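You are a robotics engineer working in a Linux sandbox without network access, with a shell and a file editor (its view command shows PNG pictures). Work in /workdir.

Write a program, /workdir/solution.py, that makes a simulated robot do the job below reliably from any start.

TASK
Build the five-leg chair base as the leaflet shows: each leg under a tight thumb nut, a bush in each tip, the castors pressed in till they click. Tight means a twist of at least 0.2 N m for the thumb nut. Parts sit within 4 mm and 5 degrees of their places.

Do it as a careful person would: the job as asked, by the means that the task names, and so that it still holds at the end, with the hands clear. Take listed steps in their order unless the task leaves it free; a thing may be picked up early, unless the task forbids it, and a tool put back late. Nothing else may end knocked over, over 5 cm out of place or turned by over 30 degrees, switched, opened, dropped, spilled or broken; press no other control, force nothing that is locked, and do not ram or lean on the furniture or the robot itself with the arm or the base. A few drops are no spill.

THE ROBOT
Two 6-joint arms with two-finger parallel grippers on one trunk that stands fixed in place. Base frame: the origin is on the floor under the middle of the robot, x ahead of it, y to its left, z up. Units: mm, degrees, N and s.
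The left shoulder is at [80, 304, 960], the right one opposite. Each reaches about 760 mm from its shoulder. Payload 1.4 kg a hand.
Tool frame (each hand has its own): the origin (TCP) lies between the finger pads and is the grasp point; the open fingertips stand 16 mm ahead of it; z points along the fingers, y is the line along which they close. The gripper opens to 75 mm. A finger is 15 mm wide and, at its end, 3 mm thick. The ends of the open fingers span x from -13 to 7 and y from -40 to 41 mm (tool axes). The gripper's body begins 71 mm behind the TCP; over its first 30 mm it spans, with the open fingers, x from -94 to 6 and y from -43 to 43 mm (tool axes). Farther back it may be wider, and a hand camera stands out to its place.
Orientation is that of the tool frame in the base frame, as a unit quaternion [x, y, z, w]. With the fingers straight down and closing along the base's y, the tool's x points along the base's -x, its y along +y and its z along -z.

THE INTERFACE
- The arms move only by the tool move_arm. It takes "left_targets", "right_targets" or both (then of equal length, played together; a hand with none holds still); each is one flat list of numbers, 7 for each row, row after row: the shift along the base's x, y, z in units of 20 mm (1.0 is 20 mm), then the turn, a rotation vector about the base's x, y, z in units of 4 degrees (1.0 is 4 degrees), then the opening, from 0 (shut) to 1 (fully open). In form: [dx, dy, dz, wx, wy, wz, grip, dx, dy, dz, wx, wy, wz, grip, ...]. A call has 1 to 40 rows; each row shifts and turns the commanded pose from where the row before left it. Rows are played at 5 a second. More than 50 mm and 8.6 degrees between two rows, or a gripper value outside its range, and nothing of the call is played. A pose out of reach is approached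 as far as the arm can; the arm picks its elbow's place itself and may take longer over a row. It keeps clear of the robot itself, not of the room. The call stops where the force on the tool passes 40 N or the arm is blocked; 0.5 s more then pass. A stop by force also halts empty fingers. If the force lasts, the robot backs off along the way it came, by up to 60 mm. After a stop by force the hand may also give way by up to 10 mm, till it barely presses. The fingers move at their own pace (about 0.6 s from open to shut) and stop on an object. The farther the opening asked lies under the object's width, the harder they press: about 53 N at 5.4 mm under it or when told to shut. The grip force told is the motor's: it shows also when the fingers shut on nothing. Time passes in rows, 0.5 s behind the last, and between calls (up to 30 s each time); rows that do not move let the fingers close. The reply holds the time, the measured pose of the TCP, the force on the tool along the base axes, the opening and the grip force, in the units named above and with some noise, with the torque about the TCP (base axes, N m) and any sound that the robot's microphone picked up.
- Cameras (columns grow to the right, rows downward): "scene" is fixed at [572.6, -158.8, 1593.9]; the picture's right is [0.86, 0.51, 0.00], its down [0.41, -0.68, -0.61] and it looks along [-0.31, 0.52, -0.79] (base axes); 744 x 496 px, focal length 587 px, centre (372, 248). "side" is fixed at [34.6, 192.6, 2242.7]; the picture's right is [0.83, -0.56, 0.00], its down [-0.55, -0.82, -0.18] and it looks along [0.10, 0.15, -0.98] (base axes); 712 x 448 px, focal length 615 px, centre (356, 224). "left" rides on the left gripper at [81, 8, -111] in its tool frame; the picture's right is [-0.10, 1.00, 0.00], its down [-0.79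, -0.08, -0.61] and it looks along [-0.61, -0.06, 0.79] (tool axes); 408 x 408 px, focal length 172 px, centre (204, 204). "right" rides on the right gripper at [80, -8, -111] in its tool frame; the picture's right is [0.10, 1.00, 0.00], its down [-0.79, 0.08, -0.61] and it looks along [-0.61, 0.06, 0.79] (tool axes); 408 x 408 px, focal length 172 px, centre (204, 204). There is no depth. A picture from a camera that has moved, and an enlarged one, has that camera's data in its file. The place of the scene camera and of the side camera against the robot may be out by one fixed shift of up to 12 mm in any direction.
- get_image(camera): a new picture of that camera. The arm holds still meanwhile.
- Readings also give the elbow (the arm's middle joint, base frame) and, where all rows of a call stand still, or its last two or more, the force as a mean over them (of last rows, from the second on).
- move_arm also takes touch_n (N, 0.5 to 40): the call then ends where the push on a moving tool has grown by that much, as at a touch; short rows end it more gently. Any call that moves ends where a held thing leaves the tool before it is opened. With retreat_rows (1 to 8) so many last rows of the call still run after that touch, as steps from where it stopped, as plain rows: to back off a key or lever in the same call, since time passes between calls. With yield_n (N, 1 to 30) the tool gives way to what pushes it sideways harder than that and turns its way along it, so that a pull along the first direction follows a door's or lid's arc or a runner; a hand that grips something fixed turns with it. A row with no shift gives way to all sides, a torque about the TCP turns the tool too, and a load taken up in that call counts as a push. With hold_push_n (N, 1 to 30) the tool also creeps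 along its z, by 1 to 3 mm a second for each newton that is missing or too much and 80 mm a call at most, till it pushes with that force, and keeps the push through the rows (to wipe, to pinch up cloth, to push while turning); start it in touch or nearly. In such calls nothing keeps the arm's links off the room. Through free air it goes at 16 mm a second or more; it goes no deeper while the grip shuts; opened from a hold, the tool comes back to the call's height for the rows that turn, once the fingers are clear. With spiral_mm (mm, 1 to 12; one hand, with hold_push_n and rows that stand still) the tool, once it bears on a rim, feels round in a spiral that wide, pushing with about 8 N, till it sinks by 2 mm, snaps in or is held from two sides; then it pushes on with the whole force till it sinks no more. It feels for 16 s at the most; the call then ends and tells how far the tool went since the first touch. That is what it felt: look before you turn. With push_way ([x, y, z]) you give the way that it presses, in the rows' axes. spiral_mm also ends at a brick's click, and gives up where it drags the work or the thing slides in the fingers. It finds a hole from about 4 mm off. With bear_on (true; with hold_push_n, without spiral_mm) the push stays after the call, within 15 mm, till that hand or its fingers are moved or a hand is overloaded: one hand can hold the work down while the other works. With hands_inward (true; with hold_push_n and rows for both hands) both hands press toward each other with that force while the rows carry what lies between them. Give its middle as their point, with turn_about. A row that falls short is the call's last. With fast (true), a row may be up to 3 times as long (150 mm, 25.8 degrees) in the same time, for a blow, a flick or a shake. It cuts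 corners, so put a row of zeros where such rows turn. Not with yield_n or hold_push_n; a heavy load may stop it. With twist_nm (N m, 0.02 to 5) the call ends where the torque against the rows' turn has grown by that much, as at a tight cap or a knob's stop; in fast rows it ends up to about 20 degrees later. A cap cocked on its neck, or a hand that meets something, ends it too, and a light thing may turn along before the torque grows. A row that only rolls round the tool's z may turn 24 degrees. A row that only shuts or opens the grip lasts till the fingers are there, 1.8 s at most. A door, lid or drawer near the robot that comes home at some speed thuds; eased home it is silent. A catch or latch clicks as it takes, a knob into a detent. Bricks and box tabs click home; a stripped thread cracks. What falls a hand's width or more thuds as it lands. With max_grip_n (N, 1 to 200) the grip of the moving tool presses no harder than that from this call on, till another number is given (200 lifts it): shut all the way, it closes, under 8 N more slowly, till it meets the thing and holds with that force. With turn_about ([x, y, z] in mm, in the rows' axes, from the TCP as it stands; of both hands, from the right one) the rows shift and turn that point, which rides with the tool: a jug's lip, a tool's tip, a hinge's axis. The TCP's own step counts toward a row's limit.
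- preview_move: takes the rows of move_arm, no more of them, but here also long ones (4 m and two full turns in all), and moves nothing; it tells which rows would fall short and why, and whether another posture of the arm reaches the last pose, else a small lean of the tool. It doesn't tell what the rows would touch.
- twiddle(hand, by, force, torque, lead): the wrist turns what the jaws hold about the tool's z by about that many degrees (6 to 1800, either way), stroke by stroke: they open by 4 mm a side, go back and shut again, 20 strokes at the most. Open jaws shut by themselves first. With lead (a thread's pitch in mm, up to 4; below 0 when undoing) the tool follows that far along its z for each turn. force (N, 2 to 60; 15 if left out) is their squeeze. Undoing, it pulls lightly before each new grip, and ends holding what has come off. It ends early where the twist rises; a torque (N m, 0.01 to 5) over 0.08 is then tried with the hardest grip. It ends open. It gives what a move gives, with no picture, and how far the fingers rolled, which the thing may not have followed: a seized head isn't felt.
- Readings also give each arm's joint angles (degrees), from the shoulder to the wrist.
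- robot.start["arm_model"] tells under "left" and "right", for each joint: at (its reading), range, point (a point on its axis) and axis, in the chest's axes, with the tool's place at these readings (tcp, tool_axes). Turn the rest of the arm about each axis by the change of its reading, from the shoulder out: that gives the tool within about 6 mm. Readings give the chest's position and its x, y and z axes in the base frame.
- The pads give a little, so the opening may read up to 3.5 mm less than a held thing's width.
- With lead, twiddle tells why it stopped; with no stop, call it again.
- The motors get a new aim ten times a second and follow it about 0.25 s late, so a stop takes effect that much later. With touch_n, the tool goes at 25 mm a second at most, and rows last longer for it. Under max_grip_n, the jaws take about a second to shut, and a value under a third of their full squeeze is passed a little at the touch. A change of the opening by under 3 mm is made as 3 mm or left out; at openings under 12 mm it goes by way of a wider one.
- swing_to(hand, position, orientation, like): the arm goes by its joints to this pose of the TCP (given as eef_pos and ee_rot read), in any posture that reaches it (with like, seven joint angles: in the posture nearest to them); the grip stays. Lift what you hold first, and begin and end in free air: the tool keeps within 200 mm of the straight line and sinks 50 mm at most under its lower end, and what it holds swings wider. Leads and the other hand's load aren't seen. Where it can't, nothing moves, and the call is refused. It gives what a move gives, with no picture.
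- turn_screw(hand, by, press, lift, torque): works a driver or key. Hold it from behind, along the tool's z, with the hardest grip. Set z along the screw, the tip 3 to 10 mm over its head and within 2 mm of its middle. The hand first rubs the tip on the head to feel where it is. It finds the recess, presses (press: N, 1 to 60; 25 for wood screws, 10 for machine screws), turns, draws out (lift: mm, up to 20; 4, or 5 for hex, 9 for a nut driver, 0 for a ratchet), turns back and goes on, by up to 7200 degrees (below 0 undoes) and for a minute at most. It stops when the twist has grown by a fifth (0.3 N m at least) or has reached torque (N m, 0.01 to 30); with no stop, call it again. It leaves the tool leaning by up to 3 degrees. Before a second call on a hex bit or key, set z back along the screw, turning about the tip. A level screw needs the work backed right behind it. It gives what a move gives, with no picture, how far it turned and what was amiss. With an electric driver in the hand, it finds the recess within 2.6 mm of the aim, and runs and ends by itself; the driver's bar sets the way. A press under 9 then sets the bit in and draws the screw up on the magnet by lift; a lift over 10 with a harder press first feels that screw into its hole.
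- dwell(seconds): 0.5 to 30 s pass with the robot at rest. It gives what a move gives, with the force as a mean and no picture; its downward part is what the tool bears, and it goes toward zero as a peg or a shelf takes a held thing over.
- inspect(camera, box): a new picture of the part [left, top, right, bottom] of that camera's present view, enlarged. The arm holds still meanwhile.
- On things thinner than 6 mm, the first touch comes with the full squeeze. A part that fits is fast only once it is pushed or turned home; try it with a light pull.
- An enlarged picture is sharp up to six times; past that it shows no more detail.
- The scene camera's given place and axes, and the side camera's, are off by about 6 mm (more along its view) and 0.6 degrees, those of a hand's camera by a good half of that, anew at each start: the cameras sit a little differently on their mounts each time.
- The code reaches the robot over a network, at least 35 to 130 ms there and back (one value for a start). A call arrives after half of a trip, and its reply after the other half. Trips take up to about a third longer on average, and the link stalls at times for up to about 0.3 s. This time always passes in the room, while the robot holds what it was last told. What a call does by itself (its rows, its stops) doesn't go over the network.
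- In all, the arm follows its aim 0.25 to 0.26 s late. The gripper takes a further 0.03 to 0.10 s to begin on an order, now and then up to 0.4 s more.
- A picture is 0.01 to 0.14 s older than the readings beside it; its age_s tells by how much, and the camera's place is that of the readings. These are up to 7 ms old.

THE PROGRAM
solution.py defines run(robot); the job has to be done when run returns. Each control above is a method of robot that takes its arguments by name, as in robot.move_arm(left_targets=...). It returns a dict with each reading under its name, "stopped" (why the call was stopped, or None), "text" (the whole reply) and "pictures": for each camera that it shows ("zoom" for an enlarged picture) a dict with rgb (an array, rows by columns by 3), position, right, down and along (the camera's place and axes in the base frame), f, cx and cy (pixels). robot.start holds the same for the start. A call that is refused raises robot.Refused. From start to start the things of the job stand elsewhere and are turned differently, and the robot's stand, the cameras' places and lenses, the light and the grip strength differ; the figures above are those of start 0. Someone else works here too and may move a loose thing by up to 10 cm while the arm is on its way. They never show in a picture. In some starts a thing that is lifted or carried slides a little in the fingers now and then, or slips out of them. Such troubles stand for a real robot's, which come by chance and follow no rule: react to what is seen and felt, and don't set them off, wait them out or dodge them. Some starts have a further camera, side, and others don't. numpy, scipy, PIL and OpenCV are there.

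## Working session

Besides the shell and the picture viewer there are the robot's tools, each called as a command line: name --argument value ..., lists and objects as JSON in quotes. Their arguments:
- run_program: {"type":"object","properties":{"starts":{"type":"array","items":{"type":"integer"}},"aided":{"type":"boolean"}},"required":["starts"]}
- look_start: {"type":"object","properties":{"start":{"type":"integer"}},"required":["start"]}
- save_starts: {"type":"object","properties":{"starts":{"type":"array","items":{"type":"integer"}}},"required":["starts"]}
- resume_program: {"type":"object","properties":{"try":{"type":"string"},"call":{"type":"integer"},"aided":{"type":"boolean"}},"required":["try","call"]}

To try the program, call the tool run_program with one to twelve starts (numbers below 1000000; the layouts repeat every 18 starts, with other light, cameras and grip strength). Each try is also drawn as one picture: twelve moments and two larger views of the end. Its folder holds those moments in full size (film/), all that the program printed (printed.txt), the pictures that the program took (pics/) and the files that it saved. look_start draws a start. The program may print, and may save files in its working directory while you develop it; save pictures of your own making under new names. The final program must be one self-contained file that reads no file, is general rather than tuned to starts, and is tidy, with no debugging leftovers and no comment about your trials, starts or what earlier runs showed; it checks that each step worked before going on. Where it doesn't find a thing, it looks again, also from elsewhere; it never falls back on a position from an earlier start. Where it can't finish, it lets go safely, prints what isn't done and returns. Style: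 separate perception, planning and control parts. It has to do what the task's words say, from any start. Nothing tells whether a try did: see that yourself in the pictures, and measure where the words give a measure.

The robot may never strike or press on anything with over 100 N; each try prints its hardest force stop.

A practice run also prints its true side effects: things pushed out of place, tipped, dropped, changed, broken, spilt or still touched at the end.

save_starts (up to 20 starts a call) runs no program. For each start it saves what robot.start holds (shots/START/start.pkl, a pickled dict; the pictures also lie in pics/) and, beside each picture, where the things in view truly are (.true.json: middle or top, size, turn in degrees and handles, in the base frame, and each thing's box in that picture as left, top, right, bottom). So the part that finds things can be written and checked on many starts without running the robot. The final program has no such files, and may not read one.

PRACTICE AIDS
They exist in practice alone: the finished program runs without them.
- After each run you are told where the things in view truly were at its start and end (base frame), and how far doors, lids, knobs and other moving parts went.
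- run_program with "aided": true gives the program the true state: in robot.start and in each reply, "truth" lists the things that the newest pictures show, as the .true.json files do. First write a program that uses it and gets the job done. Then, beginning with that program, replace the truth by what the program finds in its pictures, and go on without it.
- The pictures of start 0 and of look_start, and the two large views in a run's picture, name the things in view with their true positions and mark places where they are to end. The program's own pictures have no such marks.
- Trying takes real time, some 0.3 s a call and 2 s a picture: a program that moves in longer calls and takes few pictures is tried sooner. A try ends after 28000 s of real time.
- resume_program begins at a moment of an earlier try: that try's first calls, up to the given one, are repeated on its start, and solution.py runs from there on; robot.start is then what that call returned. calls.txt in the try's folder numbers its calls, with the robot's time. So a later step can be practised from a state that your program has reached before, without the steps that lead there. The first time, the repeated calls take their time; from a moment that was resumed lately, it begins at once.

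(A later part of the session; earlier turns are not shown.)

```bash
cd /workdir; cat m/75_skills.py
```

```text
# =============================================================================
# Control: handling loose things
# =============================================================================

FULL_GRIP, LIGHT_GRIP = 200, 14     # N


class Handler:
    """Picks parts up, puts them down and slides things; each step is checked, and a failed one raises Trouble."""

    def __init__(self, shop):
        self.shop, self.scene = shop, shop.scene

    def _approach(self, move):
        """Looks at the part from over the move's first tool pose; returns how it lies off the plan, if not by much."""
        arm, part, planned = move.arm, move.part, move.part.pose
        tips = transform(move.tools[0], finger_points(move.opening))[:, 2].min()
        self.shop.travel(arm, raised(arm.errors, move.tools[0], part.points()[:, 2].max() - tips + 16), move.opening)
        place = self.scene.place_under(part.kind, part.pose)
        if place is not None:
            self.shop.watch_seat(arm, part.kind, place)
        elif not self.shop.recheck(arm, part):
            raise Trouble(f"the {part.kind} is not where it was")
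        offset = difference(part.pose, planned)
        return part.pose @ inverse(planned) if length(offset[:3]) < 6 and length(offset[3:]) < 8 else None

    def grasp(self, pick):
        """Shuts the fingers on a part and returns guesses at its hold; none if the pick must be planned anew."""
        arm, part, motion = pick.arm, pick.part, self._approach(pick)
        if motion is None:
            return []
        arm.lower(motion @ pick.tools[0], pick.pinch)
        arm.set_grip(0, max_grip_n=FULL_GRIP)
        if not -5 < arm.width - pick.width < 8:
            raise Trouble(f"the fingers missed the {part.kind}")
        as_it_lay = inverse(arm.tool) @ part.pose @ pick.twin
        slip = difference(as_it_lay @ inverse(pick.hold) @ shift(*pick.pinch), shift(*pick.pinch))
        squared = nudge(slip * [1, 0, 1, 0, 1, 0], pick.pinch) @ pick.hold
        self.scene.loose.remove(part)
        arm.load, arm.hold = part, squared
        return [squared, shift(y=-slip[1]) @ as_it_lay]

    def pick_up(self, arm, guesses):
        arm.lift(32, 5)
        self.shop.measure_hold(arm, guesses=guesses)

    def put_down(self, arm, pose):
        part, hold = arm.load, arm.hold
        self.shop.travel(arm, shift(z=16) @ pose @ inverse(hold))
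        self.shop.measure_hold(arm, 0.0)
        if has_slid(hold, arm.hold):
            pose = self._way_down(arm)
            self.shop.travel(arm, shift(z=16) @ pose @ inverse(arm.hold))
        arm.lower(pose @ inverse(arm.hold), transform(arm.hold, MIDDLES[part.kind]))
        part.pose = arm.load_pose
        self.scene.loose.append(part)
        arm.release(16, 40)
        if not self.shop.recheck(arm, part):
            raise Trouble(f"the {part.kind} did not stay where it was put")

    def get_clear(self, arm):
        """Takes the hand up from wherever it is, and puts down what it carries."""
        arm.anchor()
        if arm.load:
            arm.set_grip(0, max_grip_n=FULL_GRIP)
            arm.load = arm.load if arm.width > 5 else None
        if not arm.load:
            arm.set_grip(arm.width + 12)
        arm.lift(max(self.scene.level + 110 - arm.tool[2, 3], 30))
        if arm.load:
            self.shop.measure_hold(arm, 0.0)
            self.put_down(arm, self._way_down(arm))

    def _way_down(self, arm):
        return Planner(self.scene, [arm], arm.load.kind, [], True).destination(arm)[1]

    def drag(self, drag):
        """Bears lightly on the far rim of a part with the shut fingers and pulls it along."""
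        arm, part, motion = drag.arm, drag.part, self._approach(drag)
        if motion is None:
            return
        start = shift(*transform(motion, middle(part)) - middle(part)) @ drag.tools[0]
        way, tip = drag.tools[-1, :3, 3] - drag.tools[0, :3, 3], FINGERTIP * UP
        arm.approach(shift(z=6) @ start, tip)
        arm.approach(start, tip, touching=True)
        arm.go_on()
        arm.go(arm.line(shift(*way) @ arm.tool, 3), force=1.0 * unit(way) - 2 * UP)
        part.pose = shift(*way) @ part.pose
        arm.lift(30)
        if not self.shop.recheck(arm, part):
            raise Trouble(f"the {part.kind} did not follow the fingers")

    def shift_hub(self, arm, way):
        """Slides the hub with its jig, pulling no harder than it takes."""
        scene, shop, pinch = self.scene, self.shop, 12 * UP
        tool, width = hub_grasp(scene, arm, way)
        shop.travel(arm, shift(z=35) @ tool, width + 11)
        before = scene.hub.pose
        shop.observe(arm, {scene.hub: sliding(3, 1)}, [(transform(tool, pinch), 60)])
        arm.lower(scene.hub.pose @ inverse(before) @ tool, pinch)
        arm.set_grip(0, max_grip_n=FULL_GRIP)
        start, force = arm.tool, 4.0
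        for _ in range(30):
            rest = (start[:3, 3] + way - arm.tool[:3, 3]) * [1, 1, 0]
            if rest @ unit(way) < 5 or arm.width < width - 9:
                break
            aim = shift(*way - rest + 8 * unit(rest)) @ start
            if arm.push(aim, force * unit(rest) + min(force, 10) * UP, transform(aim, pinch)):
                break
            if length((start[:3, 3] + way - arm.tool[:3, 3])[:2]) > length(rest) - 3:
                force += 2
        arm.set_grip(0, 2)
        scene.carry(shift(*(arm.tool[:3, 3] - start[:3, 3]) * [1, 1, 0]))
        arm.release(11, 60)
        shop.relocate_hub(arm)


# =============================================================================
# Control: fitting the parts
# =============================================================================

# How far past the rim a part must have sunk to count as in, and the height from which it needs no more stirring.
WELL_IN = {"leg": 7.0, "nut": 2.4, "bush": 6.0, "castor": 7.5}
DEEP = {"leg": 7.5, "bush": 9.0, "castor": 9.0}


class Feeler:
    """The odds that the way in lies so far beside where it seems to be, given the pecks that have missed."""

    SPOTS = np.c_[(*grid(*[np.arange(-7, 7.1, 0.5)] * 2), np.zeros(29 ** 2))]

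    def __init__(self, sight):
        along, across, _ = transform(turn_z(-heading(sight)), self.SPOTS).T
        self.odds = (1 + (along / 1.8) ** 2 + (across / 1.2) ** 2) ** -2

    def _catches(self, places):
        return np.exp(-(length(self.SPOTS[:, :2] - places[..., None, :2]) / 1.7) ** 2)

    def aim(self):
        return self.SPOTS[(self._catches(self.SPOTS) @ self.odds).argmax()]

    def missed(self, place):
        self.odds = self.odds * (1 - 0.85 * self._catches(place))


class Seating:
    """Brings the part in an arm's fingers home at a place; pose is that of its seat, turned to suit the hand."""

    PECKS = 14
    PRESSES = (12, 20, 28, 36, 44)      # N
    SHOVES = (54, 64, 76)               # N; these end in a stop by force, so they have to be quick

    def __init__(self, shop, arm, place, pose):
        self.shop, self.scene, self.arm, self.place = shop, shop.scene, arm, place
        self.kind, self.first_hold, self.aside = arm.load.kind, arm.hold, np.zeros(3)
        turn = heading((inverse(self.scene.seat(self.kind, place)) @ pose)[:3, 0])
        self.twin, self.entered = turn_z(turn * (self.kind != "leg")), False

    @property
    def tip(self):
        """The part's tip in the tool frame."""
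        return transform(self.arm.hold, TIPS[self.kind])

    def offset(self):
        return self.scene.offset(self.kind, self.place, self.arm.load_pose)

    def goal(self, height):
        """The tool's pose with the part at that height over its seat."""
        seat = self.scene.seat(self.kind, self.place)
        return shift(*self.aside + height * UP) @ seat @ self.twin @ inverse(self.arm.hold)

    def enter(self):
        """Feels for the way in with light pecks, first where the camera has it and then round about."""
        arm, kind = self.arm, self.kind
        self.shop.travel(arm, self.goal(ENTRY[kind] + 30), rest=0)
        feeler = Feeler(transform(arm.tool, self.tip) - (arm.tool @ arm.errors.mount())[:3, 3])
        for number in range(self.PECKS):
            if number % 2 == 0:
                self._line_up()
            self.aside = feeler.aim()
            landing = self.aside + arm.approach(self.goal(ENTRY[kind] - 2), self.tip, touching=True)
            if self._gives_way():
                self.entered = True
                return
            feeler.missed(landing)
        raise Trouble(f"the {kind} does not find its way in")

    def _line_up(self):
        """Holds the part just over its stud or hole and measures both, again if they were not where expected."""
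        arm, kind, self.aside = self.arm, self.kind, np.zeros(3)
        for _ in range(3):
            before = self.goal(ENTRY[kind] + 9)
            arm.approach(before, self.tip)
            self.shop.measure_hold(arm, views=self.shop.watch_seat(arm, kind, self.place))
            if has_slid(self.first_hold, arm.hold):
                raise Trouble(f"the {kind} has slid in the fingers")
            off = difference(arm.tool, self.goal(ENTRY[kind] + 9))
            if length(self.offset()[:2]) < 4 and abs(off[2]) < 5 and length(off[3:]) < 3.5:
                return

    def _gives_way(self):
        """Goes on down as long as the part follows, and tells whether that takes it well in."""
        now = self.offset()[2]
        while True:
            self.arm.go_on()
            before, now = now, self.offset()[2]
            if now < ENTRY[self.kind] - WELL_IN[self.kind]:
                return True
            if now > before - 1.5:
                return False

    def _sink(self, height, force, stirs):
        """Pushes the part gently down to that height, stirring harder each time it catches; returns its height."""
        catches, now = 0, self.offset()[2]
        while now > height and catches <= stirs:
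            tip = transform(self.arm.tool, self.tip)
            wiggle = about_upright(tip, 0.8 * catches * (-1) ** catches)
            goal = wiggle @ self.goal(max(now - (5 if stirs else 3), -1))
            self.arm.push(goal, -(force + catches) * UP, tip, 1.2 * catches)
            before, now = now, self.offset()[2]
            if now > before - 1:
                catches += 1 if stirs and now > DEEP[self.kind] else stirs + 1
        return now

    def finish(self):
        """Brings home a part that has found its way in, lets go and checks it; it is never lifted out again."""
        arm, kind, key = self.arm, self.kind, (self.kind, self.place)
        arm.load, self.aside, whole = None, np.clip(self.offset(), -3, 3) * [1, 1, 0], True
        if kind == "nut":
            Screwing(self.scene, arm, self.place).run(np.clip(self.offset()[2], 0, 9))
            self.scene.fast.add(key)
        elif kind == "castor":
            self._sink(0.5, 3, 3)
            steep = angle_between(arm.tool[:3, 2], -UP) < PRESSING_TILT + 3
            whole = (steep or not self.entered) and (self._swivel() or key in self.scene.askew)
            if whole and (key in self.scene.fast or self._press()):
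                self.scene.fast.add(key)
        else:
            self._swivel()
            self._sink(0.5, 3, 3)
        arm.release(12, 50 if kind == "castor" else 30)
        if not self.shop.examine(arm, kind, self.place) or (whole and key not in self.scene.fitted):
            raise Trouble(f"the {kind} does not sit at its place")

    def _swivel(self):
        """Turns the part about its tip toward the heading that it is to have, and tells whether it got there."""
        arm = self.arm
        turn = -self.scene.swing(self.kind, self.place, arm.load_pose)
        if abs(turn) < 1.5:
            return True
        angles = np.linspace(0, turn, int(abs(turn) / 5) + 2)[1:]
        tools = about_upright(transform(arm.tool, self.tip), angles) @ arm.tool
        free = np.logical_and.accumulate(np.isfinite(pose_costs(arm, tools, arm.width, self.scene.relief())))
        if free.any():
            arm.go(arm.joints_for(tools[free]))
        return free.all()

    def _press(self):
        """Presses a castor in ever harder till it clicks, and tells whether it did."""
        arm = self.arm
        ease, lead = arm.joints + arm.BIAS, arm.lead(-UP, arm.load_pose[:3, 3])
        arm.clicked = False
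        for force in self.PRESSES + self.SHOVES:
            forces = [force] * 3 if force in self.PRESSES else [30] * 4 + [force] * 3
            arm.send(ease + np.outer(forces, lead), fast=force in self.SHOVES)
            if arm.clicked or length(self.offset()) > 25:
                break
        arm.send([ease] * 3)
        return arm.clicked


class Screwing:
    """Runs a nut down its stud with a light grip, which slips when it bears, and tightens it with a hard one."""

    TIGHT = 0.5             # N m as the motors read it, which leaves room for their friction
    PITCH = 1.25
    GRASP_HEIGHT = 20.0     # of the TCP over the nut's foot

    def __init__(self, scene, arm, place):
        self.arm, self.seat = arm, scene.seat("nut", place)[:3, 3]

    def run(self, height):
        twists = []
        self.arm.set_grip(0, max_grip_n=LIGHT_GRIP)
        while height > -1.5:
            try:
                height -= self._stroke(2.0 * (not twists))
            except Trouble:         # the fingers slide round a nut that bears, which may end the stroke
                break
            twists.append(self.arm.moment[2])
            if len(twists) > 2 and height < 3.5 and twists[-1] > np.median(twists[:-1]) + 0.09:
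                break
            self._regrip(max(height, 0), STROKE, LIGHT_GRIP)
        self._tighten()

    def _stroke(self, sink):
        """Turns the nut down as far as the wrist goes, and returns by how much it should have sunk."""
        arm, start = self.arm, self.arm.tool
        angle = STROKE + hand_roll(arm.side, start)
        travel, shares = angle / 360 * self.PITCH, np.linspace(0, 1, int(abs(angle) / 8) + 2)[1:]
        tools = shift(z=-(travel + sink) * shares) @ about_upright(self.seat, -angle * shares) @ start
        arm.go(arm.joints_for(tools), force=np.zeros(3))
        return travel

    def _regrip(self, height, roll, grip):
        """Opens the fingers, rolls the hand back and takes the nut anew, with its foot at that height."""
        arm = self.arm
        arm.set_grip(38, 2)
        now = hand_roll(arm.side, arm.tool)
        rolls = heading(self.seat - shoulder(arm.side)) + np.linspace(now, roll, int(abs(roll - now) / 8) + 2)[1:]
        place = shift(*self.seat + (height + self.GRASP_HEIGHT) * UP)
        arm.go(arm.joints_for(place @ turn_z(rolls) @ FINGERS_DOWN @ shift(-Grasps.PAD_MIDDLE)))
        arm.set_grip(0, max_grip_n=grip)
        if not 20 < arm.width < 30:
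            raise Trouble("the fingers missed the nut on its stud")

    def _tighten(self):
        arm = self.arm
        for _ in range(8):
            self._regrip(0, 30, FULL_GRIP)
            for lead in itertools.chain((3, 5, 7, 8, 9), itertools.repeat(10, 10)):
                arm.send([arm.joints_for(about_upright(self.seat, -lead) @ arm.tool) + arm.BIAS] * 4)
                if arm.moment[2] > self.TIGHT and lead >= 7:
                    return
                if hand_roll(arm.side, arm.tool) < -60:
                    break
        raise Trouble("the nut does not get tight")
```

```bash
cd /workdir; cat m/60_control.py m/80_job.py
```

```text
# =============================================================================
# Control
# =============================================================================

class Arm:
    """One arm: its readings, its true pose and its moves.

    Friction makes a joint trail its command, the more the heavier its load, and the arm's
    weight pulls it off by BIAS, so every path is played with that much lead. Where a place has to
    be hit closely, all joints run one way over the last stretch, which leaves their friction known.
    """

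    LAG = np.array([0.3, 0.75, 0.25, 0.6, 0.62, 0.55])
    LAG_PER_LOAD = np.array([0.0, 0.07, 0.11, 0.4, 0.9, 0.0])       # degrees / N m
    BIAS = np.array([0.0, -0.26, -0.15, 0.0, 0.05, 0.0])
    STIFFNESS = np.array([80.0, 80.0, 80.0, 10.0, 10.0, 10.0])      # N m / rad
    LAST_STRETCH = 20.0
    ROW_SHIFT, ROW_TURN, MAX_ROWS = 48.0, 8.3, 40
    RESOLUTION = np.repeat([0.1, 0.01], 3)                          # of a row

    def __init__(self, robot, side, picture):
        self.robot, self.side, self.lens = robot, side, Lens(picture)
        self.take_readings(robot.start)
        self.command, self.grip = forward(side, self.joints), self.width
        self.errors = ArmErrors(side, inverse(self.command) @ stated_camera_pose(picture))
        self.sense, self.correction = np.zeros(6), np.eye(4)
        self.aim = np.zeros(3)                  # how far off a goal round about here the arm has to be sent
        self.stretch = None                     # the joints at the end of the last approach, and their way
        self.load, self.hold = None, None       # the part in the fingers and its pose in the tool frame
        self.clicked = False
        self.anchor()

    # ---- readings and true poses

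    def take_readings(self, reply):
        joints, position, quaternion, force, moment = (
            np.array(reply[f"{self.side}_{name}"], float)
            for name in ("joint angles", "eef_pos", "ee_rot", "contact_force", "moment"))
        joints = np.delete(joints, 2)
        pose = make_pose(position, Rotation.from_quat(quaternion).as_matrix())
        weights = np.array([1.0, 1.0, 1.0, 0.5, 0.5, 0.5])
        slopes = jacobian(self.side, joints) * weights[:, None]
        miss = difference(pose, forward(self.side, joints)) * weights
        self.joints = joints + np.linalg.solve(slopes.T @ slopes + np.eye(6), slopes.T @ miss)
        self.force, self.moment = force, moment
        self.width, self.squeeze = reply[f"{self.side}_grip_width"], reply[f"{self.side}_finger_force"]

    def tool_at(self, joints):
        return self.correction @ self.errors.links(joints, self.sense)[-1]

    @property
    def tool(self):
        return self.tool_at(self.joints)

    def joints_for(self, tool):
        return within_limits(self.errors.joints_for(inverse(self.correction) @ tool))

    def correct(self, camera):
        """Takes the camera's fitted pose as the truth round about here."""
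        self.correction = camera.pose @ inverse(self.tool @ self.errors.mount()) @ self.correction

    @property
    def load_pose(self):
        return self.tool @ self.hold

    def points(self):
        """Points on the hand and on what it holds (tool frame)."""
        load = transform(self.hold, self.load.shape.points[::3]) if self.load else np.zeros((0, 3))
        return np.r_[finger_points(self.width), hand_points(self.side, self.width), load]

    # ---- pictures

    def view(self, picture, camera=None):
        """A view of this arm's camera, in which the hand itself is hidden."""
        view = View(picture, camera or Camera(self.tool @ self.errors.mount()))
        for corners in hand_hulls(self.width):
            view.hide(transform(view.camera.pose @ inverse(self.errors.mount()), corners), 1.0)
        return view

    def picture(self):
        return self.robot.get_image(camera=self.side)["pictures"][self.side]

    def look(self):
        return self.view(self.picture())

    def looks(self, spots):
        """A wide view and close ones of the spots (middle and radius) that the camera covers."""
        wide = self.look()
        return [wide] + [view for view in (self.look_at(*spot, wide.camera) for spot in spots) if view]

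    def look_at(self, point, radius, camera=None):
        """An enlarged view round a point, or None where the camera does not cover it."""
        camera = camera or Camera(self.tool @ self.errors.mount())
        box = self.lens.box_round(transform(inverse(camera.pose), point), radius)
        return box and self.view(self.robot.inspect(camera=self.side, box=box)["pictures"]["zoom"], camera)

    # ---- moves

    def call(self, name, **options):
        reply = getattr(self.robot, name)(**options)
        self.take_readings(reply)
        self.clicked |= any(sound in reply["text"].partition("heard")[2] for sound in ("snap", "click"))
        return reply

    def send(self, commands, grip=None, **options):
        """Plays commanded joint angles, a row for each; returns why the arm was stopped, if it was."""
        self.grip = float(np.clip(self.grip if grip is None else grip, 0, FULL_OPENING))
        rows, pace = [], 3 if options.get("fast") else 1
        for goal in forward(self.side, commands):
            step = difference(goal, self.command) / pace
            for left in range(int(max(length(step[:3]) / self.ROW_SHIFT, length(step[3:]) / self.ROW_TURN)) + 1, 0, -1):
                step = np.round(difference(goal, self.command) / left / self.RESOLUTION) * self.RESOLUTION
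                self.command = nudge(step, self.command[:3, 3]) @ self.command
                rows.append(np.r_[step[:3] / 20, step[3:] / 4, self.grip / FULL_OPENING])
        for first in range(0, len(rows), self.MAX_ROWS):
            targets = np.concatenate(rows[first:first + self.MAX_ROWS]).tolist()
            stopped = self.call("move_arm", **{f"{self.side}_targets": targets}, **options)["stopped"]
            if stopped:
                self.anchor()
                if self.load and "left the tool" in stopped:
                    raise Trouble(f"the {self.load.kind} slipped out of the fingers")
                return stopped
        return None

    def anchor(self):
        """Sets the command anew to where the arm is, as a stop leaves it unknown."""
        goal, self.command = forward(self.side, within_limits(self.joints + self.BIAS)), forward(self.side, self.joints)
        with contextlib.suppress(self.robot.Refused):
            self.call("swing_to", hand=self.side, position=goal[:3, 3].tolist(),
                      orientation=Rotation.from_matrix(goal[:3, :3]).as_quat().tolist(),
                      like=np.insert(self.joints, 2, 0).tolist())
            self.command = goal

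    def lag(self, joints):
        return self.LAG + self.LAG_PER_LOAD * abs(gravity_torques(self.side, joints))

    def lead(self, force, point=None):
        """How far the joints' commands must run ahead for a point on the tool (base frame) to push so."""
        return np.degrees(np.degrees(jacobian(self.side, self.joints, point)[:3].T @ force) / 1000 / self.STIFFNESS)

    def go(self, path, grip=None, rest=2, force=None, since=None, again=True):
        """Moves along a path of joint readings that leads on from here, or from since, pushing with that force."""
        commands, joints, run = [], self.joints if since is None else since, np.zeros(6)
        ahead = self.BIAS + (0 if force is None else self.lead(force))
        for target, lag in zip(path, self.lag(path)):
            step, joints = target - joints, target
            self.sense = np.clip(self.sense + step / 0.1, -1, 1)
            run = np.where(run * step < 0, 0, run) + step
            commands.append(target + ahead + lag * np.clip(run / 0.05, -1, 1))
        stopped = self.send(commands + commands[-1:] * rest, grip)
        if stopped and again and self.joints[2] < STRETCHED:
            self.go(path[length(path - self.joints).argmin():], grip, rest, force, again=False)
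        elif stopped:
            raise Trouble(f"the {self.side} arm was {stopped}")

    def lift(self, height, step=8.0):
        self.go(self.line(raised(self.errors, self.tool, height), step))

    def push(self, goal, force, point, stir=0.0, wiggle=0.0):
        """Aims for a goal close by, and has a point (base frame) push with that force besides.

        Meanwhile a level force, stir, goes once round and the tool wiggles about the upright through the point.
        """
        joints = self.joints_for(goal)
        ways = np.sign(joints - self.joints) * (abs(joints - self.joints) > 0.3)
        self.sense = np.where(ways, ways, self.sense)
        turns = np.arange(0, 360, 15.0) if stir else np.zeros(0)
        forces = [force + transform(turn_z(turn), [stir, 0, 0]) for turn in turns] + [force] * 3
        path = self.joints_for(about_upright(point, np.r_[wiggle * np.sin(np.radians(4 * turns)), 0, 0, 0]) @ goal)
        return self.send(path + self.BIAS + self.lag(joints) * ways + [self.lead(each, point) for each in forces])

    def set_grip(self, grip, rows=3, **options):
        """Opens or shuts the fingers while the joints are left at ease."""
        return self.send([self.joints + self.BIAS] * rows, grip, **options)

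    def line(self, goal, step=12.0):
        """Joint readings along the straight line from the tool's true pose to the goal."""
        start = self.tool
        way = difference(goal, start)
        count = int(max(length(way[:3]), 4 * length(way[3:])) / step) + 1
        joints = self.joints_for(np.array([blend(start, goal, k / count) for k in range(count + 1)]))
        sense = np.clip(self.sense + (joints[-1] - joints[0]) / 0.1, -1, 1)
        return joints[1:] + ArmErrors.BACKLASH * sense

    def approach(self, goal, point, touching=False):
        """Brings a point (tool frame) straight down to its place at the goal; returns by how much it misses that."""
        target = transform(goal, point)
        end = self.joints_for(shift(*self.aim) @ goal)
        way = one_way_down(self.side, end, target, self.LAST_STRETCH)
        end = end + ArmErrors.BACKLASH * np.sign(way)
        self.go(np.r_[self.line(self.tool_at(end - way))[:-1], [end - way], np.linspace(end - way, end, 9)])
        self.stretch = end, way
        miss = transform(self.tool, point) - target
        self.aim -= 0.55 * np.clip(miss, [-3, -3, -7], [3, 3, 0 if touching else 3])
        return miss

    def go_on(self):
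        """Carries the last approach on by a step that the shoulder's friction cannot swallow."""
        start, way = self.stretch
        self.stretch = start + way * 0.6 / max(way[1], 1.4), way
        self.go(np.linspace(start, self.stretch[0], 4)[1:], since=start)

    def lower(self, goal, point, tolerance=1.6):
        """Approaches a pose till the point (tool frame) lands close enough."""
        for spare in (0.0, 0.4, 0.8, 1.2, 1.7, 2.3, 3.0):
            miss = self.approach(goal, point)
            if length(miss * [1, 1, 0.7]) < tolerance + spare:
                return
            if miss[2] > 10 - 1.5 * spare:
                break
        raise Trouble("the hand met something on its way down")

    def release(self, spare, lift):
        """Eases the joints, opens the fingers by that much and lifts them away."""
        self.set_grip(0, 2)
        self.load = None
        self.set_grip(self.width + spare)
        self.lift(lift)


# =============================================================================
# The job
# =============================================================================

class Job:
    """Fits the parts kind by kind, and gets back to a known state after each trouble."""

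    MOVES = 30              # at most, for each kind of part
    HUB_SHIFTS = 6
    SEARCHES = [(300.0, (-30, 30)), (240.0, (-35, 0, 35)), (340.0, (-10, 42))]      # distance and angles aside

    def __init__(self, robot):
        self.robot, self.shop = robot, Workshop(robot)
        self.arms = list(self.shop.arms.values())
        self.scene = self.handler = None
        self.failures = []          # tool poses of moves that went wrong
        self.seat = None            # kind and place at which a hand is at work
        self.counts = collections.Counter()

    def do(self):
        shop = self.shop
        shop.get_ready()
        self.scene, self.handler = shop.scene, Handler(shop)
        shop.survey(shop.tiles())
        self.place_hub()
        self.work()
        for place in PLACES:
            if ("castor", place) in self.scene.fitted:
                self.seat = "castor", place
                self.attempt(shop.visit, *self.seat)
        self.work()

    def place_hub(self):
        while self.counts["hub"] < self.HUB_SHIFTS and (way := hub_goal(self.scene)) is not None:
            self.counts["hub"] += 1
            self.attempt(self.handler.shift_hub, self.shop.arms["left"], way)

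    def work(self):
        """Goes on with the first kind of part that is still wanted somewhere, till there is none."""
        while kinds := [kind for kind in ORDER if self.scene.open_places(kind) and self.counts[kind] < self.MOVES]:
            self.counts[kinds[0]] += 1
            self.advance(kinds[0])

    def advance(self, kind):
        places = self.scene.open_places(kind)
        if kind == "castor":
            overhangs = self.scene.overhangs(self.scene.hub.pose)
            places = [place for place in places if overhangs[place] < SAFE_OVERHANG]
            if not places:
                self.place_hub()
        move = choose_move(self.scene, self.arms, kind, places or self.scene.open_places(kind), self.failures)
        if move is None:
            self.search(kind)
        elif not self.attempt(self.carry_out, move):
            self.failures.append(move.tools[0])

    def carry_out(self, move):
        if isinstance(move, Drag):
            return self.handler.drag(move)
        arm, kind = move.arm, move.part.kind
        place = self.scene.place_under(kind, move.part.pose)
        self.seat = None if place is None else (kind, place)
        guesses = self.handler.grasp(move)
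        if not guesses:
            return None
        if self.seat:
            self.counts[self.seat] += 1
            if kind == "castor" and self.counts[self.seat] > 2:
                self.scene.askew.add(self.seat)
            return Seating(self.shop, arm, place, arm.load_pose).finish()
        self.handler.pick_up(arm, guesses)
        move.planner.relief = self.scene.relief()
        place, pose = move.planner.destination(arm)
        if place is None:
            return self.handler.put_down(arm, pose)
        self.seat, seating = (kind, place), Seating(self.shop, arm, place, pose)
        seating.enter()
        return seating.finish()

    def search(self, kind):
        """Looks into the open seats and over the whole table, each time from elsewhere; at last gives the kind up."""
        number = self.counts[kind, "searches"]
        self.counts[kind, "searches"] += 1
        if number == len(self.SEARCHES):
            self.counts[kind] = self.MOVES
            return
        for place in self.scene.open_places(kind):
            self.attempt(self.shop.visit, kind, place)
        if self.scene.open_places(kind):
            self.attempt(self.shop.survey, self.shop.tiles(), TILE / 2, *self.SEARCHES[number], True)

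    def attempt(self, step, *arguments):
        try:
            step(*arguments)
            return True
        except (Trouble, self.robot.Refused) as trouble:
            print(f"trouble: {trouble}")
            self.recover()
            return False
        finally:
            self.seat = None

    def recover(self):
        """Frees the hands, and looks again round where they were and at the seat they worked at."""
        shop, scene = self.shop, self.scene
        places = [np.r_[arm.tool[:2, 3], scene.level] for arm in self.arms if arm.side not in shop.parked]
        for _ in range(4):
            try:
                self.clear_hands()
                if self.seat:
                    shop.visit(*self.seat)
                for half, distance, asides, thorough in ((130, 330, (-17, 17), False), (170, 300, (-32, 32), True)):
                    if not thorough or any(scene.missing(kind) > 0 for kind in ORDER):
                        shop.survey(places, half, distance, asides, thorough)
                return
            except (Trouble, self.robot.Refused) as trouble:
                print(f"trouble: {trouble}")
        raise Trouble("the hands do not get clear")

    def clear_hands(self):
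        for arm in self.arms:
            if arm.side not in self.shop.parked:
                self.handler.get_clear(arm)

    def finish(self):
        """Leaves the hands empty and out of the way, and tells what is not done."""
        with contextlib.suppress(Trouble, self.robot.Refused):
            if any(arm.load for arm in self.arms):
                self.clear_hands()
        with contextlib.suppress(Trouble, self.robot.Refused):
            self.shop.park(*self.arms)
        fitted = collections.Counter(kind for kind, _ in (self.scene.fitted if self.scene else ()))
        for kind in ORDER:
            if fitted[kind] < len(PLACES):
                print(f"not done: {len(PLACES) - fitted[kind]} of the {len(PLACES)} places lack their {kind}")
        for (kind, place), part in self.scene.fitted.items() if self.scene else ():
            if abs(swing := self.scene.swing(kind, place, part.pose)) > 5:
                print(f"not done: a {kind} is in, but turned by {abs(swing):.0f} degrees")


def run(robot):
    job = Job(robot)
    try:
        job.do()
    except (Trouble, robot.Refused) as trouble:
        print(f"gave up: {trouble}")
    job.finish()
```

```bash
cd /workdir; cat m/55_grasps.py
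```

```text
# =============================================================================
# Planning: grasps, and the chain of picks and puts that brings a part to its seat
# =============================================================================

class Grasps:
    """Ways to pinch a kind of part: poses of the tool in its frame, all round some closing lines.

    A line is a frame whose y runs between the pads, the width there, how far ahead
    of the TCP it may lie between the fingers (the best first), and a cost.
    """

    PAD_MIDDLE = -1.5

    def __init__(self, kind, lines):
        rows = []
        for (frame, width, aheads, cost), flip in itertools.product(lines, (0, 180)):
            points = np.r_[finger_points(width + 4), hand_points("left", width + 4)]
            for rank, ahead in enumerate(aheads):
                pinch = np.array([self.PAD_MIDDLE, 0, ahead])
                poses = frame @ turn_y(np.arange(0, 360, 10.0)) @ turn_z(flip) @ shift(*-pinch)
                clear = ~inside(transform(poses, points), SHAPES[kind].solids, 1.4).any(1)
                rows += [(pose, pinch, width, cost + 1.2 * rank) for pose in poses[clear]]
        self.poses, self.pinches, self.widths, self.costs = (np.array(column) for column in zip(*rows))


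# A leg is best held near its hole, where a catch on the stud has no lever to turn it in the fingers.
GRASPS = {
    "leg": Grasps("leg", [(shift(-42, 0, 13.5), 24.8, (14,), 0)]
                  + [(shift(x, 0, 11) @ turn_x(roll), width, (11, 16), cost)
                     for x, cost in ((-20, 5), (10, 14), (40, 18)) for roll, width in ((0, 24.8), (90, 22))]),
    "nut": Grasps("nut", [(shift(z=11), 26.2, (9, 12, 14.5), 0)]),
    "bush": Grasps("bush", [(shift(z=19), 24.1, (9.5, 12.5), 0), (shift(z=6), 16.7, (11,), 3)]),
    "castor": Grasps("castor", [(shift(*CASTOR_AXLE) @ shift(-14), 48.6, (8,), 0),
                                (shift(*CASTOR_AXLE), 48.6, (8, 15), 1)]
                     + [(shift(*CASTOR_AXLE) @ shift(y=y) @ turn_y(-spin) @ turn_z(90), 50, (10,), 4)
                        for y in (-17, 17) for spin in (0, 47, -88)])}
RELEASE = {"leg": 6.0, "nut": 0.0, "bush": 8.0, "castor": 0.0}      # from this height a part drops home by itself
STROKE = 95.0               # a nut is turned from this roll of the hand to its opposite
PRESSING_TILT = 33.0        # of the hand, at most
REGRASP_COST, FAIR, HOPELESS = 12.0, 30.0, 150.0


def hand_roll(side, tools):
    """How far tools that point down are turned from having the camera toward the shoulder."""
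    return wrap(heading(-tools[..., :3, 0]) - heading(tools[..., :3, 3] - shoulder(side)))


def reach_costs(arm, tools):
    """How awkward tool poses are for the arm; infinite where it does not reach them."""
    joints = arm.errors.joints_for(tools)
    room = np.minimum(joints - JOINT_LOW, JOINT_HIGH - joints)
    strain = (np.maximum(1 - room / [10, 15, 28, 15, 35, 12], 0) ** 2).sum(-1)
    strain += 5 * np.maximum(1 - room[..., 2] / 12, 0) ** 2
    tilt, lean = angle_between(tools[..., :3, 2], -UP), joints[..., 4] - 90
    return np.where((room >= 0).all(-1), 3 * strain + (tilt / 40) ** 2 + (lean / 50) ** 2, np.inf)


def clearance_costs(side, tools, opening, relief):
    """How cramped the hand is at tool poses; infinite where it would touch something."""
    fingers, hand = finger_points(opening), hand_points(side, opening)
    costs = np.where(relief.gap(tools, fingers, 2) > 1.2, 0.0, np.inf)
    for points, margin, height, cost in ((hand, 4, 3, np.inf), (fingers, 4, 2, 3), (fingers, 8, 2, 1),
                                         (hand, 8, 7, 4), (hand, 16, 12, 1.5)):
        left = np.flatnonzero(np.isfinite(costs))
        costs[left] += np.where(relief.gap(tools[left], points, margin) > height, 0, cost)
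    return costs


def pose_costs(arm, tools, openings, relief):
    """The cost of putting the tool at each of any array of poses."""
    shape, openings = tools.shape[:-2], np.broadcast_to(openings, tools.shape[:-2]).ravel()
    tools, costs = tools.reshape(-1, 4, 4), np.full(len(openings), np.inf)
    near = np.flatnonzero((tools[:, 2, 2] < -0.37) & (length(tools[:, :3, 3] - shoulder(arm.side)) < 790))
    for some in np.array_split(near, len(near) // 4000 + 1):
        costs[some] = reach_costs(arm, tools[some])
        some = some[np.isfinite(costs[some])]
        for opening in np.unique(openings[some]):
            alike = some[openings[some] == opening]
            costs[alike] += clearance_costs(arm.side, tools[alike], opening, relief)
    return costs.reshape(shape)


def pressing_costs(grasps):
    """How ill grasps of a castor suit a hard push along its stem."""
    return (angle_between(grasps[:, :3, 2], -UP) / 16) ** 2 + (transform(grasps, 8 * UP)[:, 0] / 7) ** 2


def lookout(arm, point, distance, aside, relief):
    """A tool pose from which the hand's camera sees the point clear of the fingers, at an angle aside; or None."""
    slant, roll, share = grid(np.arange(-12, 55, 6.0), np.arange(-90, 91, 45.0), np.array([1, 0.85, 0.7]))
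    tools = (shift(*point) @ turn_z(heading(point - shoulder(arm.side))) @ turn_y(-slant) @ turn_x(aside)
             @ shift(z=distance * share) @ turn_z(roll) @ turn_y(12) @ FINGERS_DOWN @ shift(-80, 0, 111))
    costs = reach_costs(arm, tools) + (slant / 30) ** 2 + abs(roll) / 60 + 15 * (1 - share)
    costs[relief.gap(tools, np.r_[finger_points(FULL_OPENING), hand_points(arm.side, FULL_OPENING)], 25) < 20] = np.inf
    return tools[costs.argmin()] if np.isfinite(costs.min()) else None


def twins(part):
    """The poses that a part may be said to have: all those round its axis, if it is round."""
    if part.kind not in ROUND:
        return part.pose[None]
    upward = part.pose[2, :3]
    return part.pose @ turn_z(heading(upward) * (abs(upward[2]) < 0.9) + np.arange(0, 360, 15.0))


def free_spots(scene, relief, kind):
    """Places on the board with room round them: some that both arms reach, and some by the left one."""
    x, y = grid(*[np.arange(-half + 32, half - 31, 12.0) for half in BOARD_HALF])
    places = transform(scene.board.pose, np.c_[x, y, 0 * x])
    radii = np.array([length((places - shoulder(side))[:, :2]) for side in MIRROR])
    least = 36 if kind == "castor" else 24
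    cramped = sum(relief.top(places, margin) > scene.level + 1 for margin in (least + 12, least + 28))
    spots = []
    for remoteness, count in ((radii.max(0), 7 * (kind != "leg")), (abs(radii[0] - 380), 3 + 5 * (kind == "leg"))):
        ranks = np.where(relief.top(places, least) > scene.level + 1, np.inf, remoteness + 35 * cramped)
        for _ in range(count):
            if np.isfinite(ranks.min()):
                spots.append(places[ranks.argmin()])
                ranks[length(places - spots[-1]) < 40 + 30 * (kind == "leg")] = np.inf
    return spots


# For a kind and a way of lying: turns by which a part may be let go askew, to topple into that way.
TOPPLES = {("leg", 0): [turn_x(-28), turn_x(28)], ("castor", 0): [turn_y(-32)],
           ("nut", 0): [turn_y(20)], ("nut", 1): [turn_y(12)], ("bush", 1): [turn_y(15), turn_y(30), turn_y(-20)]}


def stagings(scene, relief, kind, rests):
    """Poses in which a part can be put down, the numbers of the states they lead to, and which are askew."""
    shape, yaws, rows = SHAPES[kind], turn_z(np.arange(0, 360, 15.0)), []
    points = shape.edges(np.array([0, 0, 500.0]))[0][::3]
    for spot, number in itertools.product(free_spots(scene, relief, kind), rests):
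        rest, first = RESTS[kind][number], len(rows)
        poses = shift(*spot) @ yaws @ rest
        under = relief.top(transform(poses, points), 10)
        roomy = (under < scene.level + 1).all(1) & ((under < scene.level - 1).mean(1) < 0.15)
        for yaw, pose in zip(yaws[roomy], poses[roomy]):
            state = first if stands(kind, rest) else len(rows)
            rows.append((pose, state, False))
            for topple in TOPPLES.get((kind, number), []) * (len(rests) > 2):
                askew = topple @ rest
                askew[:3, 3] += transform(rest, MIDDLES[kind]) - transform(askew, MIDDLES[kind])
                askew[2, 3] += 3 - transform(askew, points)[:, 2].min()
                rows.append((shift(*spot) @ yaw @ askew, state, True))
    poses, states, askew = zip(*rows) if rows else ((), (), ())
    return np.reshape(poses, (-1, 4, 4)), np.array(states, int), np.array(askew, bool)


class Pick:
    """A planned pick: the tool's pose, the opening, and the part's pose in the tool frame once the pads bear."""

    def __init__(self, planner, cost, arm, part, pose, number, skew, opening):
        grasps = GRASPS[part.kind]
        self.planner, self.cost, self.arm, self.part, self.opening = planner, cost, arm, part, opening
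        self.pinch, self.width = grasps.pinches[number], grasps.widths[number]
        self.hold, self.twin = inverse(grasps.poses[number]), inverse(part.pose) @ pose
        self.tools = (pose @ grasps.poses[number] @ shift(*self.pinch) @ skew @ shift(*-self.pinch))[None]


class Planner:
    """Finds by value iteration what it costs to get a part of one kind from each grasp to an open seat.

    With no open seat the aim is only to get it out of the way. A wide planner also
    tries the unusual ways of lying. A part that has been begun stays in its seat.
    """

    # Turns of the hand about its x and z away from a true grasp; the part gives way to the pads.
    SKEWS = {False: ([0], [0]), True: ([-20, -12, 0, 12, 20], [-30, -15, 0, 15, 30])}

    def __init__(self, scene, arms, kind, places, wide=False, begun=False):
        self.scene, self.arms, self.kind, self.begun, self.relief = scene, arms, kind, begun, scene.relief()
        rests = range(0 if begun else len(RESTS[kind]) if wide else 1 + (kind == "castor"))
        self.stagings, states, askew = stagings(scene, self.relief, kind, rests)
        swivel = {"leg": 0, "castor": 180 if begun else 90}.get(kind, 180)
        self.spins = np.arange(-swivel, swivel + 1, 15.0)
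        self.places = np.repeat(places, len(self.spins)).tolist()
        self.seats = np.reshape([scene.seat(kind, place) @ turn_z(self.spins) for place in places], (-1, 4, 4))
        grasps = GRASPS[kind]
        self.retaking = self._retaking_costs(grasps) if kind == "castor" and not begun else None
        seat = {arm: self._seat_costs(arm, grasps.poses, grasps.widths).min(0, initial=np.inf) for arm in arms}
        put = {arm: self._put_costs(arm, self.stagings, grasps.poses, grasps.widths) for arm in arms}
        self.onward = np.full(len(states), np.inf if places else 0.0) + 10 * askew
        for _ in range(5):
            self.holding = {arm: np.minimum(seat[arm], (put[arm] + self.onward[:, None]).min(0, initial=np.inf))
                            + grasps.costs for arm in arms}
            if places:
                picks = np.min([(put[arm] + self.holding[arm]).min(1) for arm in arms], 0)
                values = np.full(len(states), np.inf)
                np.minimum.at(values, states[~askew], picks[~askew])
                self.onward = REGRASP_COST + values[states] + 10 * askew

    def _put_costs(self, arm, poses, grasps, widths):
        return pose_costs(arm, shift(z=0.5) @ poses[..., None, :, :] @ grasps, widths + 16, self.relief)

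    def _entry_costs(self, arm, grasps, widths):
        """The costs of having the hand at and over the seats: a row for each seat, a column for each grasp."""
        tools = self.seats[:, None] @ grasps
        costs = pose_costs(arm, shift(z=RELEASE[self.kind]) @ tools, widths + 10, self.relief)
        left = np.isfinite(costs)
        costs[left] += reach_costs(arm, shift(z=ENTRY[self.kind] + 12) @ tools[left])
        costs += angle_between(abs(grasps[:, :3, 1]), np.array([0, 1.0, 0])) ** 2 / 20
        return costs + (angle_between(grasps[:, :3, 2], -UP) / 16) ** 2

    def _retaking_costs(self, grasps):
        """What it costs to take a castor anew in each of its seats, to swivel it outward and press it in."""
        best = np.inf
        for arm in self.arms:
            costs = self._entry_costs(arm, grasps.poses, grasps.widths).reshape(-1, len(self.spins), len(grasps.poses))
            best = np.minimum(best, (costs + costs[:, self.spins == 0] + pressing_costs(grasps.poses)).min(-1))
        return REGRASP_COST + np.minimum(0.6 * best, 80)[..., None]

    def _seat_costs(self, arm, grasps, widths):
        costs = self._entry_costs(arm, grasps, widths)
        tilts, cameras = angle_between(grasps[:, :3, 2], -UP), transform(grasps, [80, 0, -111])
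        if self.kind == "nut":
            costs[:, tilts > 6] = np.inf
            return costs + abs(hand_roll(arm.side, self.seats[:, None] @ grasps) - STROKE) / 25
        if self.kind != "castor":
            return costs + 3 * (self.kind == "leg") * (cameras[:, 0] > 0)
        spins = abs(self.spins[:, None])
        if self.begun:
            return costs + pressing_costs(grasps) + 25 * (spins > 0) + spins / 3
        # A castor that goes in with an odd grasp is taken anew to be pressed. The wheels must not hide its stem.
        costs = costs.reshape(-1, len(self.spins), len(grasps))
        odd = np.isinf(costs[:, self.spins == 0]) | (tilts > PRESSING_TILT)
        sight = heading((cameras - CASTOR_AXLE)[:, [2, 0]])
        costs += 25 * np.clip(np.minimum(sight + 18, 54 - sight) / 8, 0, 1) + spins / 25
        return (costs + np.where(odd, self.retaking, pressing_costs(grasps))).reshape(-1, len(grasps))

    def best_pick(self, part, skewed=False, relief=None, failures=()):
        """The pick of this part that leads to a seat most cheaply, if there is one."""
        grasps, poses, best = GRASPS[self.kind], twins(part), None
        leans, rolls = grid(*map(np.array, self.SKEWS[skewed]))
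        skews, skew_costs = turn_x(leans) @ turn_z(rolls), (leans / 9) ** 2 + (rolls / 14) ** 2
        for arm, (spare, cost) in itertools.product(self.arms, ((18, 0), (11, 2.5))):
            tilts = angle_between((poses[:, None] @ grasps.poses)[..., :3, 2], -UP)
            twin, number = np.nonzero(np.isfinite(self.holding[arm]) & (tilts < 72))
            tools = poses[twin] @ grasps.poses[number] @ shift(*grasps.pinches[number].T)
            slant = 90 - angle_between(tools[:, :3, 1], UP)
            tools = tools[:, None] @ skews @ shift(*-grasps.pinches[number].T)[:, None]
            openings = grasps.widths[number] + spare
            costs = pose_costs(arm, tools, openings[:, None], relief or self.relief) + skew_costs + cost
            costs += (self.holding[arm][number] + (slant / 15) ** 2)[:, None]
            for failed in failures:
                costs += 15 * (abs(tools - failed)[..., :3, :] < [0.35, 0.35, 0.35, 15]).all((-1, -2))
            if costs.min(initial=np.inf) < (best.cost if best else HOPELESS):
                row, column = np.unravel_index(costs.argmin(), costs.shape)
                best = Pick(self, costs.min(), arm, part, poses[twin[row]], number[row], skews[column], openings[row])
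        return best

    def destination(self, arm):
        """Where the arm best takes what it holds: the place (None for the board) and the part's pose there."""
        grasp, width, drops = inverse(arm.hold)[None], np.array([arm.width]), np.array([[0], [2], [4.5]])
        poses = shift(z=drops) @ self.stagings
        put = self._put_costs(arm, poses, grasp, width)[..., 0] + np.minimum(self.onward, 1e3) + 3 * drops
        seat = self._seat_costs(arm, grasp, width)[:, 0]
        if seat.min(initial=np.inf) < put.min(initial=np.inf):
            return self.places[seat.argmin()], self.seats[seat.argmin()]
        return None, poses.reshape(-1, 4, 4)[put.argmin()] if np.isfinite(put).any() else self._any_way_down(arm)

    def _any_way_down(self, arm):
        """A pose just over the board, or over where it came from, for a part that lies oddly in the fingers."""
        spots = np.array([middle(arm.load), *free_spots(self.scene, self.relief, self.kind)])
        number, tilt, roll = grid(np.arange(len(spots)), np.arange(0, 61, 15.0), np.arange(-105, 106, 15.0))
        turns = turn_z(heading(spots[number] - shoulder(arm.side))) @ turn_y(-tilt) @ turn_z(roll) @ FINGERS_DOWN
        tools = shift(*(spots[number] - transform(turns @ arm.hold, MIDDLES[self.kind])).T) @ turns
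        tools = np.r_[tools, [arm.load.pose @ inverse(arm.hold)]]
        points = np.r_[arm.points(), finger_points(arm.width + 16)]
        tools = shift(z=3 - self.relief.gap(tools, points, 5)) @ tools
        heights = transform(tools @ arm.hold, MIDDLES[self.kind])[:, 2]
        return tools[(reach_costs(arm, tools) + heights + 25 * (np.r_[number, 0] == 0)).argmin()] @ arm.hold


class Drag:
    """A planned pull with the shut fingers, hooked over the far rim of a part that is too far off for a pinch."""

    opening = 0.0
    NEEDLESS = 620.0        # nearer to a shoulder than this, no part is dragged

    def __init__(self, cost, arm, part, tools):
        self.cost, self.arm, self.part, self.tools = cost, arm, part, tools


def plan_drag(arms, part, relief):
    """The drag that brings the part nearest to an arm, if there is one; the relief is without the part."""
    outline, centre, drag = part.points(), middle(part), None
    arm = min(arms, key=lambda arm: length(centre - shoulder(arm.side)))
    away = (centre - shoulder(arm.side)) * [1, 1, 0]
    if length(away) < Drag.NEEDLESS:
        return None
    away = unit(away)
    rim = outline[(outline @ (UP + 0.4 * away)).argmax()]
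    rim = np.r_[(centre + away * ((rim - centre) @ away))[:2], rim[2]]
    # The back of the lower finger bears on the rim, this far from its tip.
    tilt, side, back = grid(np.arange(36, 69, 1.0), np.array([-1, 1]), np.arange(2, 10.1, 2))
    tools = (shift(*rim) @ turn_z(heading(away)) @ turn_y(-tilt) @ turn_z(90 * side) @ FINGERS_DOWN
             @ shift(-Grasps.PAD_MIDDLE, -side * (3 + 0.16 * back), back - FINGERTIP))
    costs = pose_costs(arm, tools, 0.0, relief) + tilt / 4 + 40 / back
    tools, costs = tools[np.isfinite(costs)], costs[np.isfinite(costs)]
    for turn, distance in itertools.product(np.arange(-60, 61, 15.0), (20, 35, 50)):
        moves = np.linspace(0, -distance, 4)[:, None] * transform(turn_z(turn), away)
        if len(tools) and relief.top(outline + moves[1:, None], 3).max() < outline[:, 2].min() + 3:
            paths = shift(*moves.T) @ tools[:, None]
            totals = costs + pose_costs(arm, paths[:, 1:], 0.0, relief).mean(1) + 0.4 * moves[-1] @ away
            if totals.min() < (drag.cost if drag else np.inf):
                drag = Drag(totals.min(), arm, part, paths[totals.argmin()])
    return drag


def next_move(scene, planner, part, failures, depth=0):
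    """The pick of a part, or else what has to come first: a drag, or the pick of a part that is in the way."""
    arms, others = planner.arms, [other for other in scene.loose if other is not part]
    move = planner.best_pick(part, True, None, failures)
    if move or depth > 2:
        return move
    wanted = planner.best_pick(part, True, scene.relief(without=others))
    drag = plan_drag(arms, part, scene.relief(without=[part]))
    if not wanted:
        wanted = plan_drag(arms, part, scene.relief(without=scene.loose))
        if drag and drag.cost < wanted.cost + 8:
            return drag
    if wanted:
        near = [other for other in others if length(other.position - part.position) < 300]
        clashing = [other for other in near if np.isinf(
            clearance_costs(wanted.arm.side, wanted.tools, wanted.opening, Relief(0.0).plus([other]))).any()]
        for other in sorted(clashing or near, key=lambda other: length(other.position - part.position))[:2]:
            move = move or next_move(scene, Planner(scene, arms, other.kind, [], True), other, failures, depth + 1)
    return move or drag


def obstructs(part, kind, seat):
    """Whether a loose part lies where one of this kind comes down to a seat."""
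    solids = [solid for height in (0, 15, 30) for solid in Body(kind, shift(z=height) @ seat).solids()]
    return inside(part.points(), solids, 1).mean() > 0.05


def choose_move(scene, arms, kind, places, failures):
    """What is best done next to fit a part of this kind at one of the places; the plain ways are tried first."""
    parts = scene.supply(kind)
    begun = [(part, place) for part in parts if (place := scene.place_under(kind, part.pose)) is not None]
    if begun:
        parts, places = [begun[0][0]], [begun[0][1]]
    for other in scene.loose * (not begun):
        if any(obstructs(other, kind, scene.seat(kind, place)) for place in places):
            if move := next_move(scene, Planner(scene, arms, other.kind, [], True), other, failures):
                return move
    best = None
    for wide in (False, True):
        planner = Planner(scene, arms, kind, places, wide, bool(begun))
        for skewed in (False, True):
            picks = [best] + [planner.best_pick(part, skewed, None, failures) for part in parts]
            best = min(filter(None, picks), key=lambda pick: pick.cost, default=None)
            if best and best.cost < FAIR:
                return best
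    if best:
        return best
    moves = (next_move(scene, planner, part, failures) for part in parts)
    return next((move for move in moves if move), None)


# =============================================================================
# Planning: where the hub has to stand
# =============================================================================

SAFE_OVERHANG = 25.0        # pressing on a socket farther beyond the board's edge would tip the jig


def hub_costs(scene, hubs):
    """How ill each of these poses of the hub suits the work that is left, which is mostly the left arm's."""
    def over(values, limit):
        return np.maximum(values - limit, 0)

    foot = transform(scene.mount.pose, shoulder("left"))
    studs, sockets = (length((transform(hubs, transform(SPOKES, [radius, 0, 0])) - foot)[..., :2])
                      for radius in (STUD_RADIUS, SOCKET_RADIUS))
    no_nut, no_castor = (np.array([(kind, place) not in scene.fitted for place in PLACES])
                         for kind in ("nut", "castor"))
    tipping = over(scene.overhangs(hubs), SAFE_OVERHANG - 12) * (1.0 if scene.fitted else 0.15)
    costs = over(studs, 460) @ no_nut + (over(sockets, 588) + over(190, sockets) + tipping) @ no_castor
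    wheels = transform(SPOKES, [(x, y, 0) for x in (150, 190, 230) for y in (-25, 0, 25)]).reshape(-1, 3)
    for margin, cost in ((4, 60), (12, 20), (22, 6)):
        costs += cost * (scene.ground.top(transform(hubs, wheels), margin) > scene.level + 58).any(1)
    return costs


def hub_goal(scene):
    """The shift that brings the hub to a clearly better place without sweeping anything along, or None."""
    moves = np.c_[(*grid(*[np.arange(-150, 151, 6.0)] * 2), np.zeros(51 ** 2))]
    moves = moves[(length(moves) == 0) | (length(moves) > 14)]
    costs = hub_costs(scene, shift(*moves.T) @ scene.hub.pose) + 0.05 * length(moves)
    others, outline = Relief(0.0).plus([scene.board, scene.leaflet, *scene.loose]), scene.hub.points()[::2]
    before = others.top(outline, 8) > scene.level + 3
    for share in (0.25, 0.5, 0.75, 1.0):
        touched = others.top(outline + share * moves[:, None], 8) > scene.level + 3
        costs += 8 * (touched & ~before).any(1)
    return moves[costs.argmin()] if costs[length(moves).argmin()] - costs.min() > 7 else None


def hub_grasp(scene, arm, way):
    """A tool pose and the width there for sliding the hub that way: at its ring or, once legs hide that, at a leg."""
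    centre, legs = scene.hub.position, [scene.fitted["leg", place] for place in PLACES if ("nut", place) in scene.fast]
    if legs:
        grasps, width = GRASPS["leg"], 24.8
        tools = np.concatenate([leg.pose @ grasps.poses[grasps.widths == width] for leg in legs])
        costs = abs(np.cross(tools[:, :3, 3] - centre, unit(way))[:, 2]) / 8 + (tools[:, 2, 3] - centre[2]) / 2
    else:
        tilt, roll, height = grid(np.arange(0, 41, 4.0), np.arange(-30, 31, 6.0), np.arange(42, 47, 1.0))
        tools = (shift(*centre) @ shift(z=height) @ turn_z(heading(centre - shoulder(arm.side)) + roll)
                 @ turn_y(-tilt) @ FINGERS_DOWN @ shift(-Grasps.PAD_MIDDLE, 0, -12))
        costs, width = 2 * height + abs(roll) / 15, 59.0
    costs += pose_costs(arm, tools, width + 11, scene.relief()) + reach_costs(arm, shift(*way) @ tools)
    if np.isinf(costs.min()):
        raise Trouble("the hub cannot be reached")
    return tools[costs.argmin()], width
```

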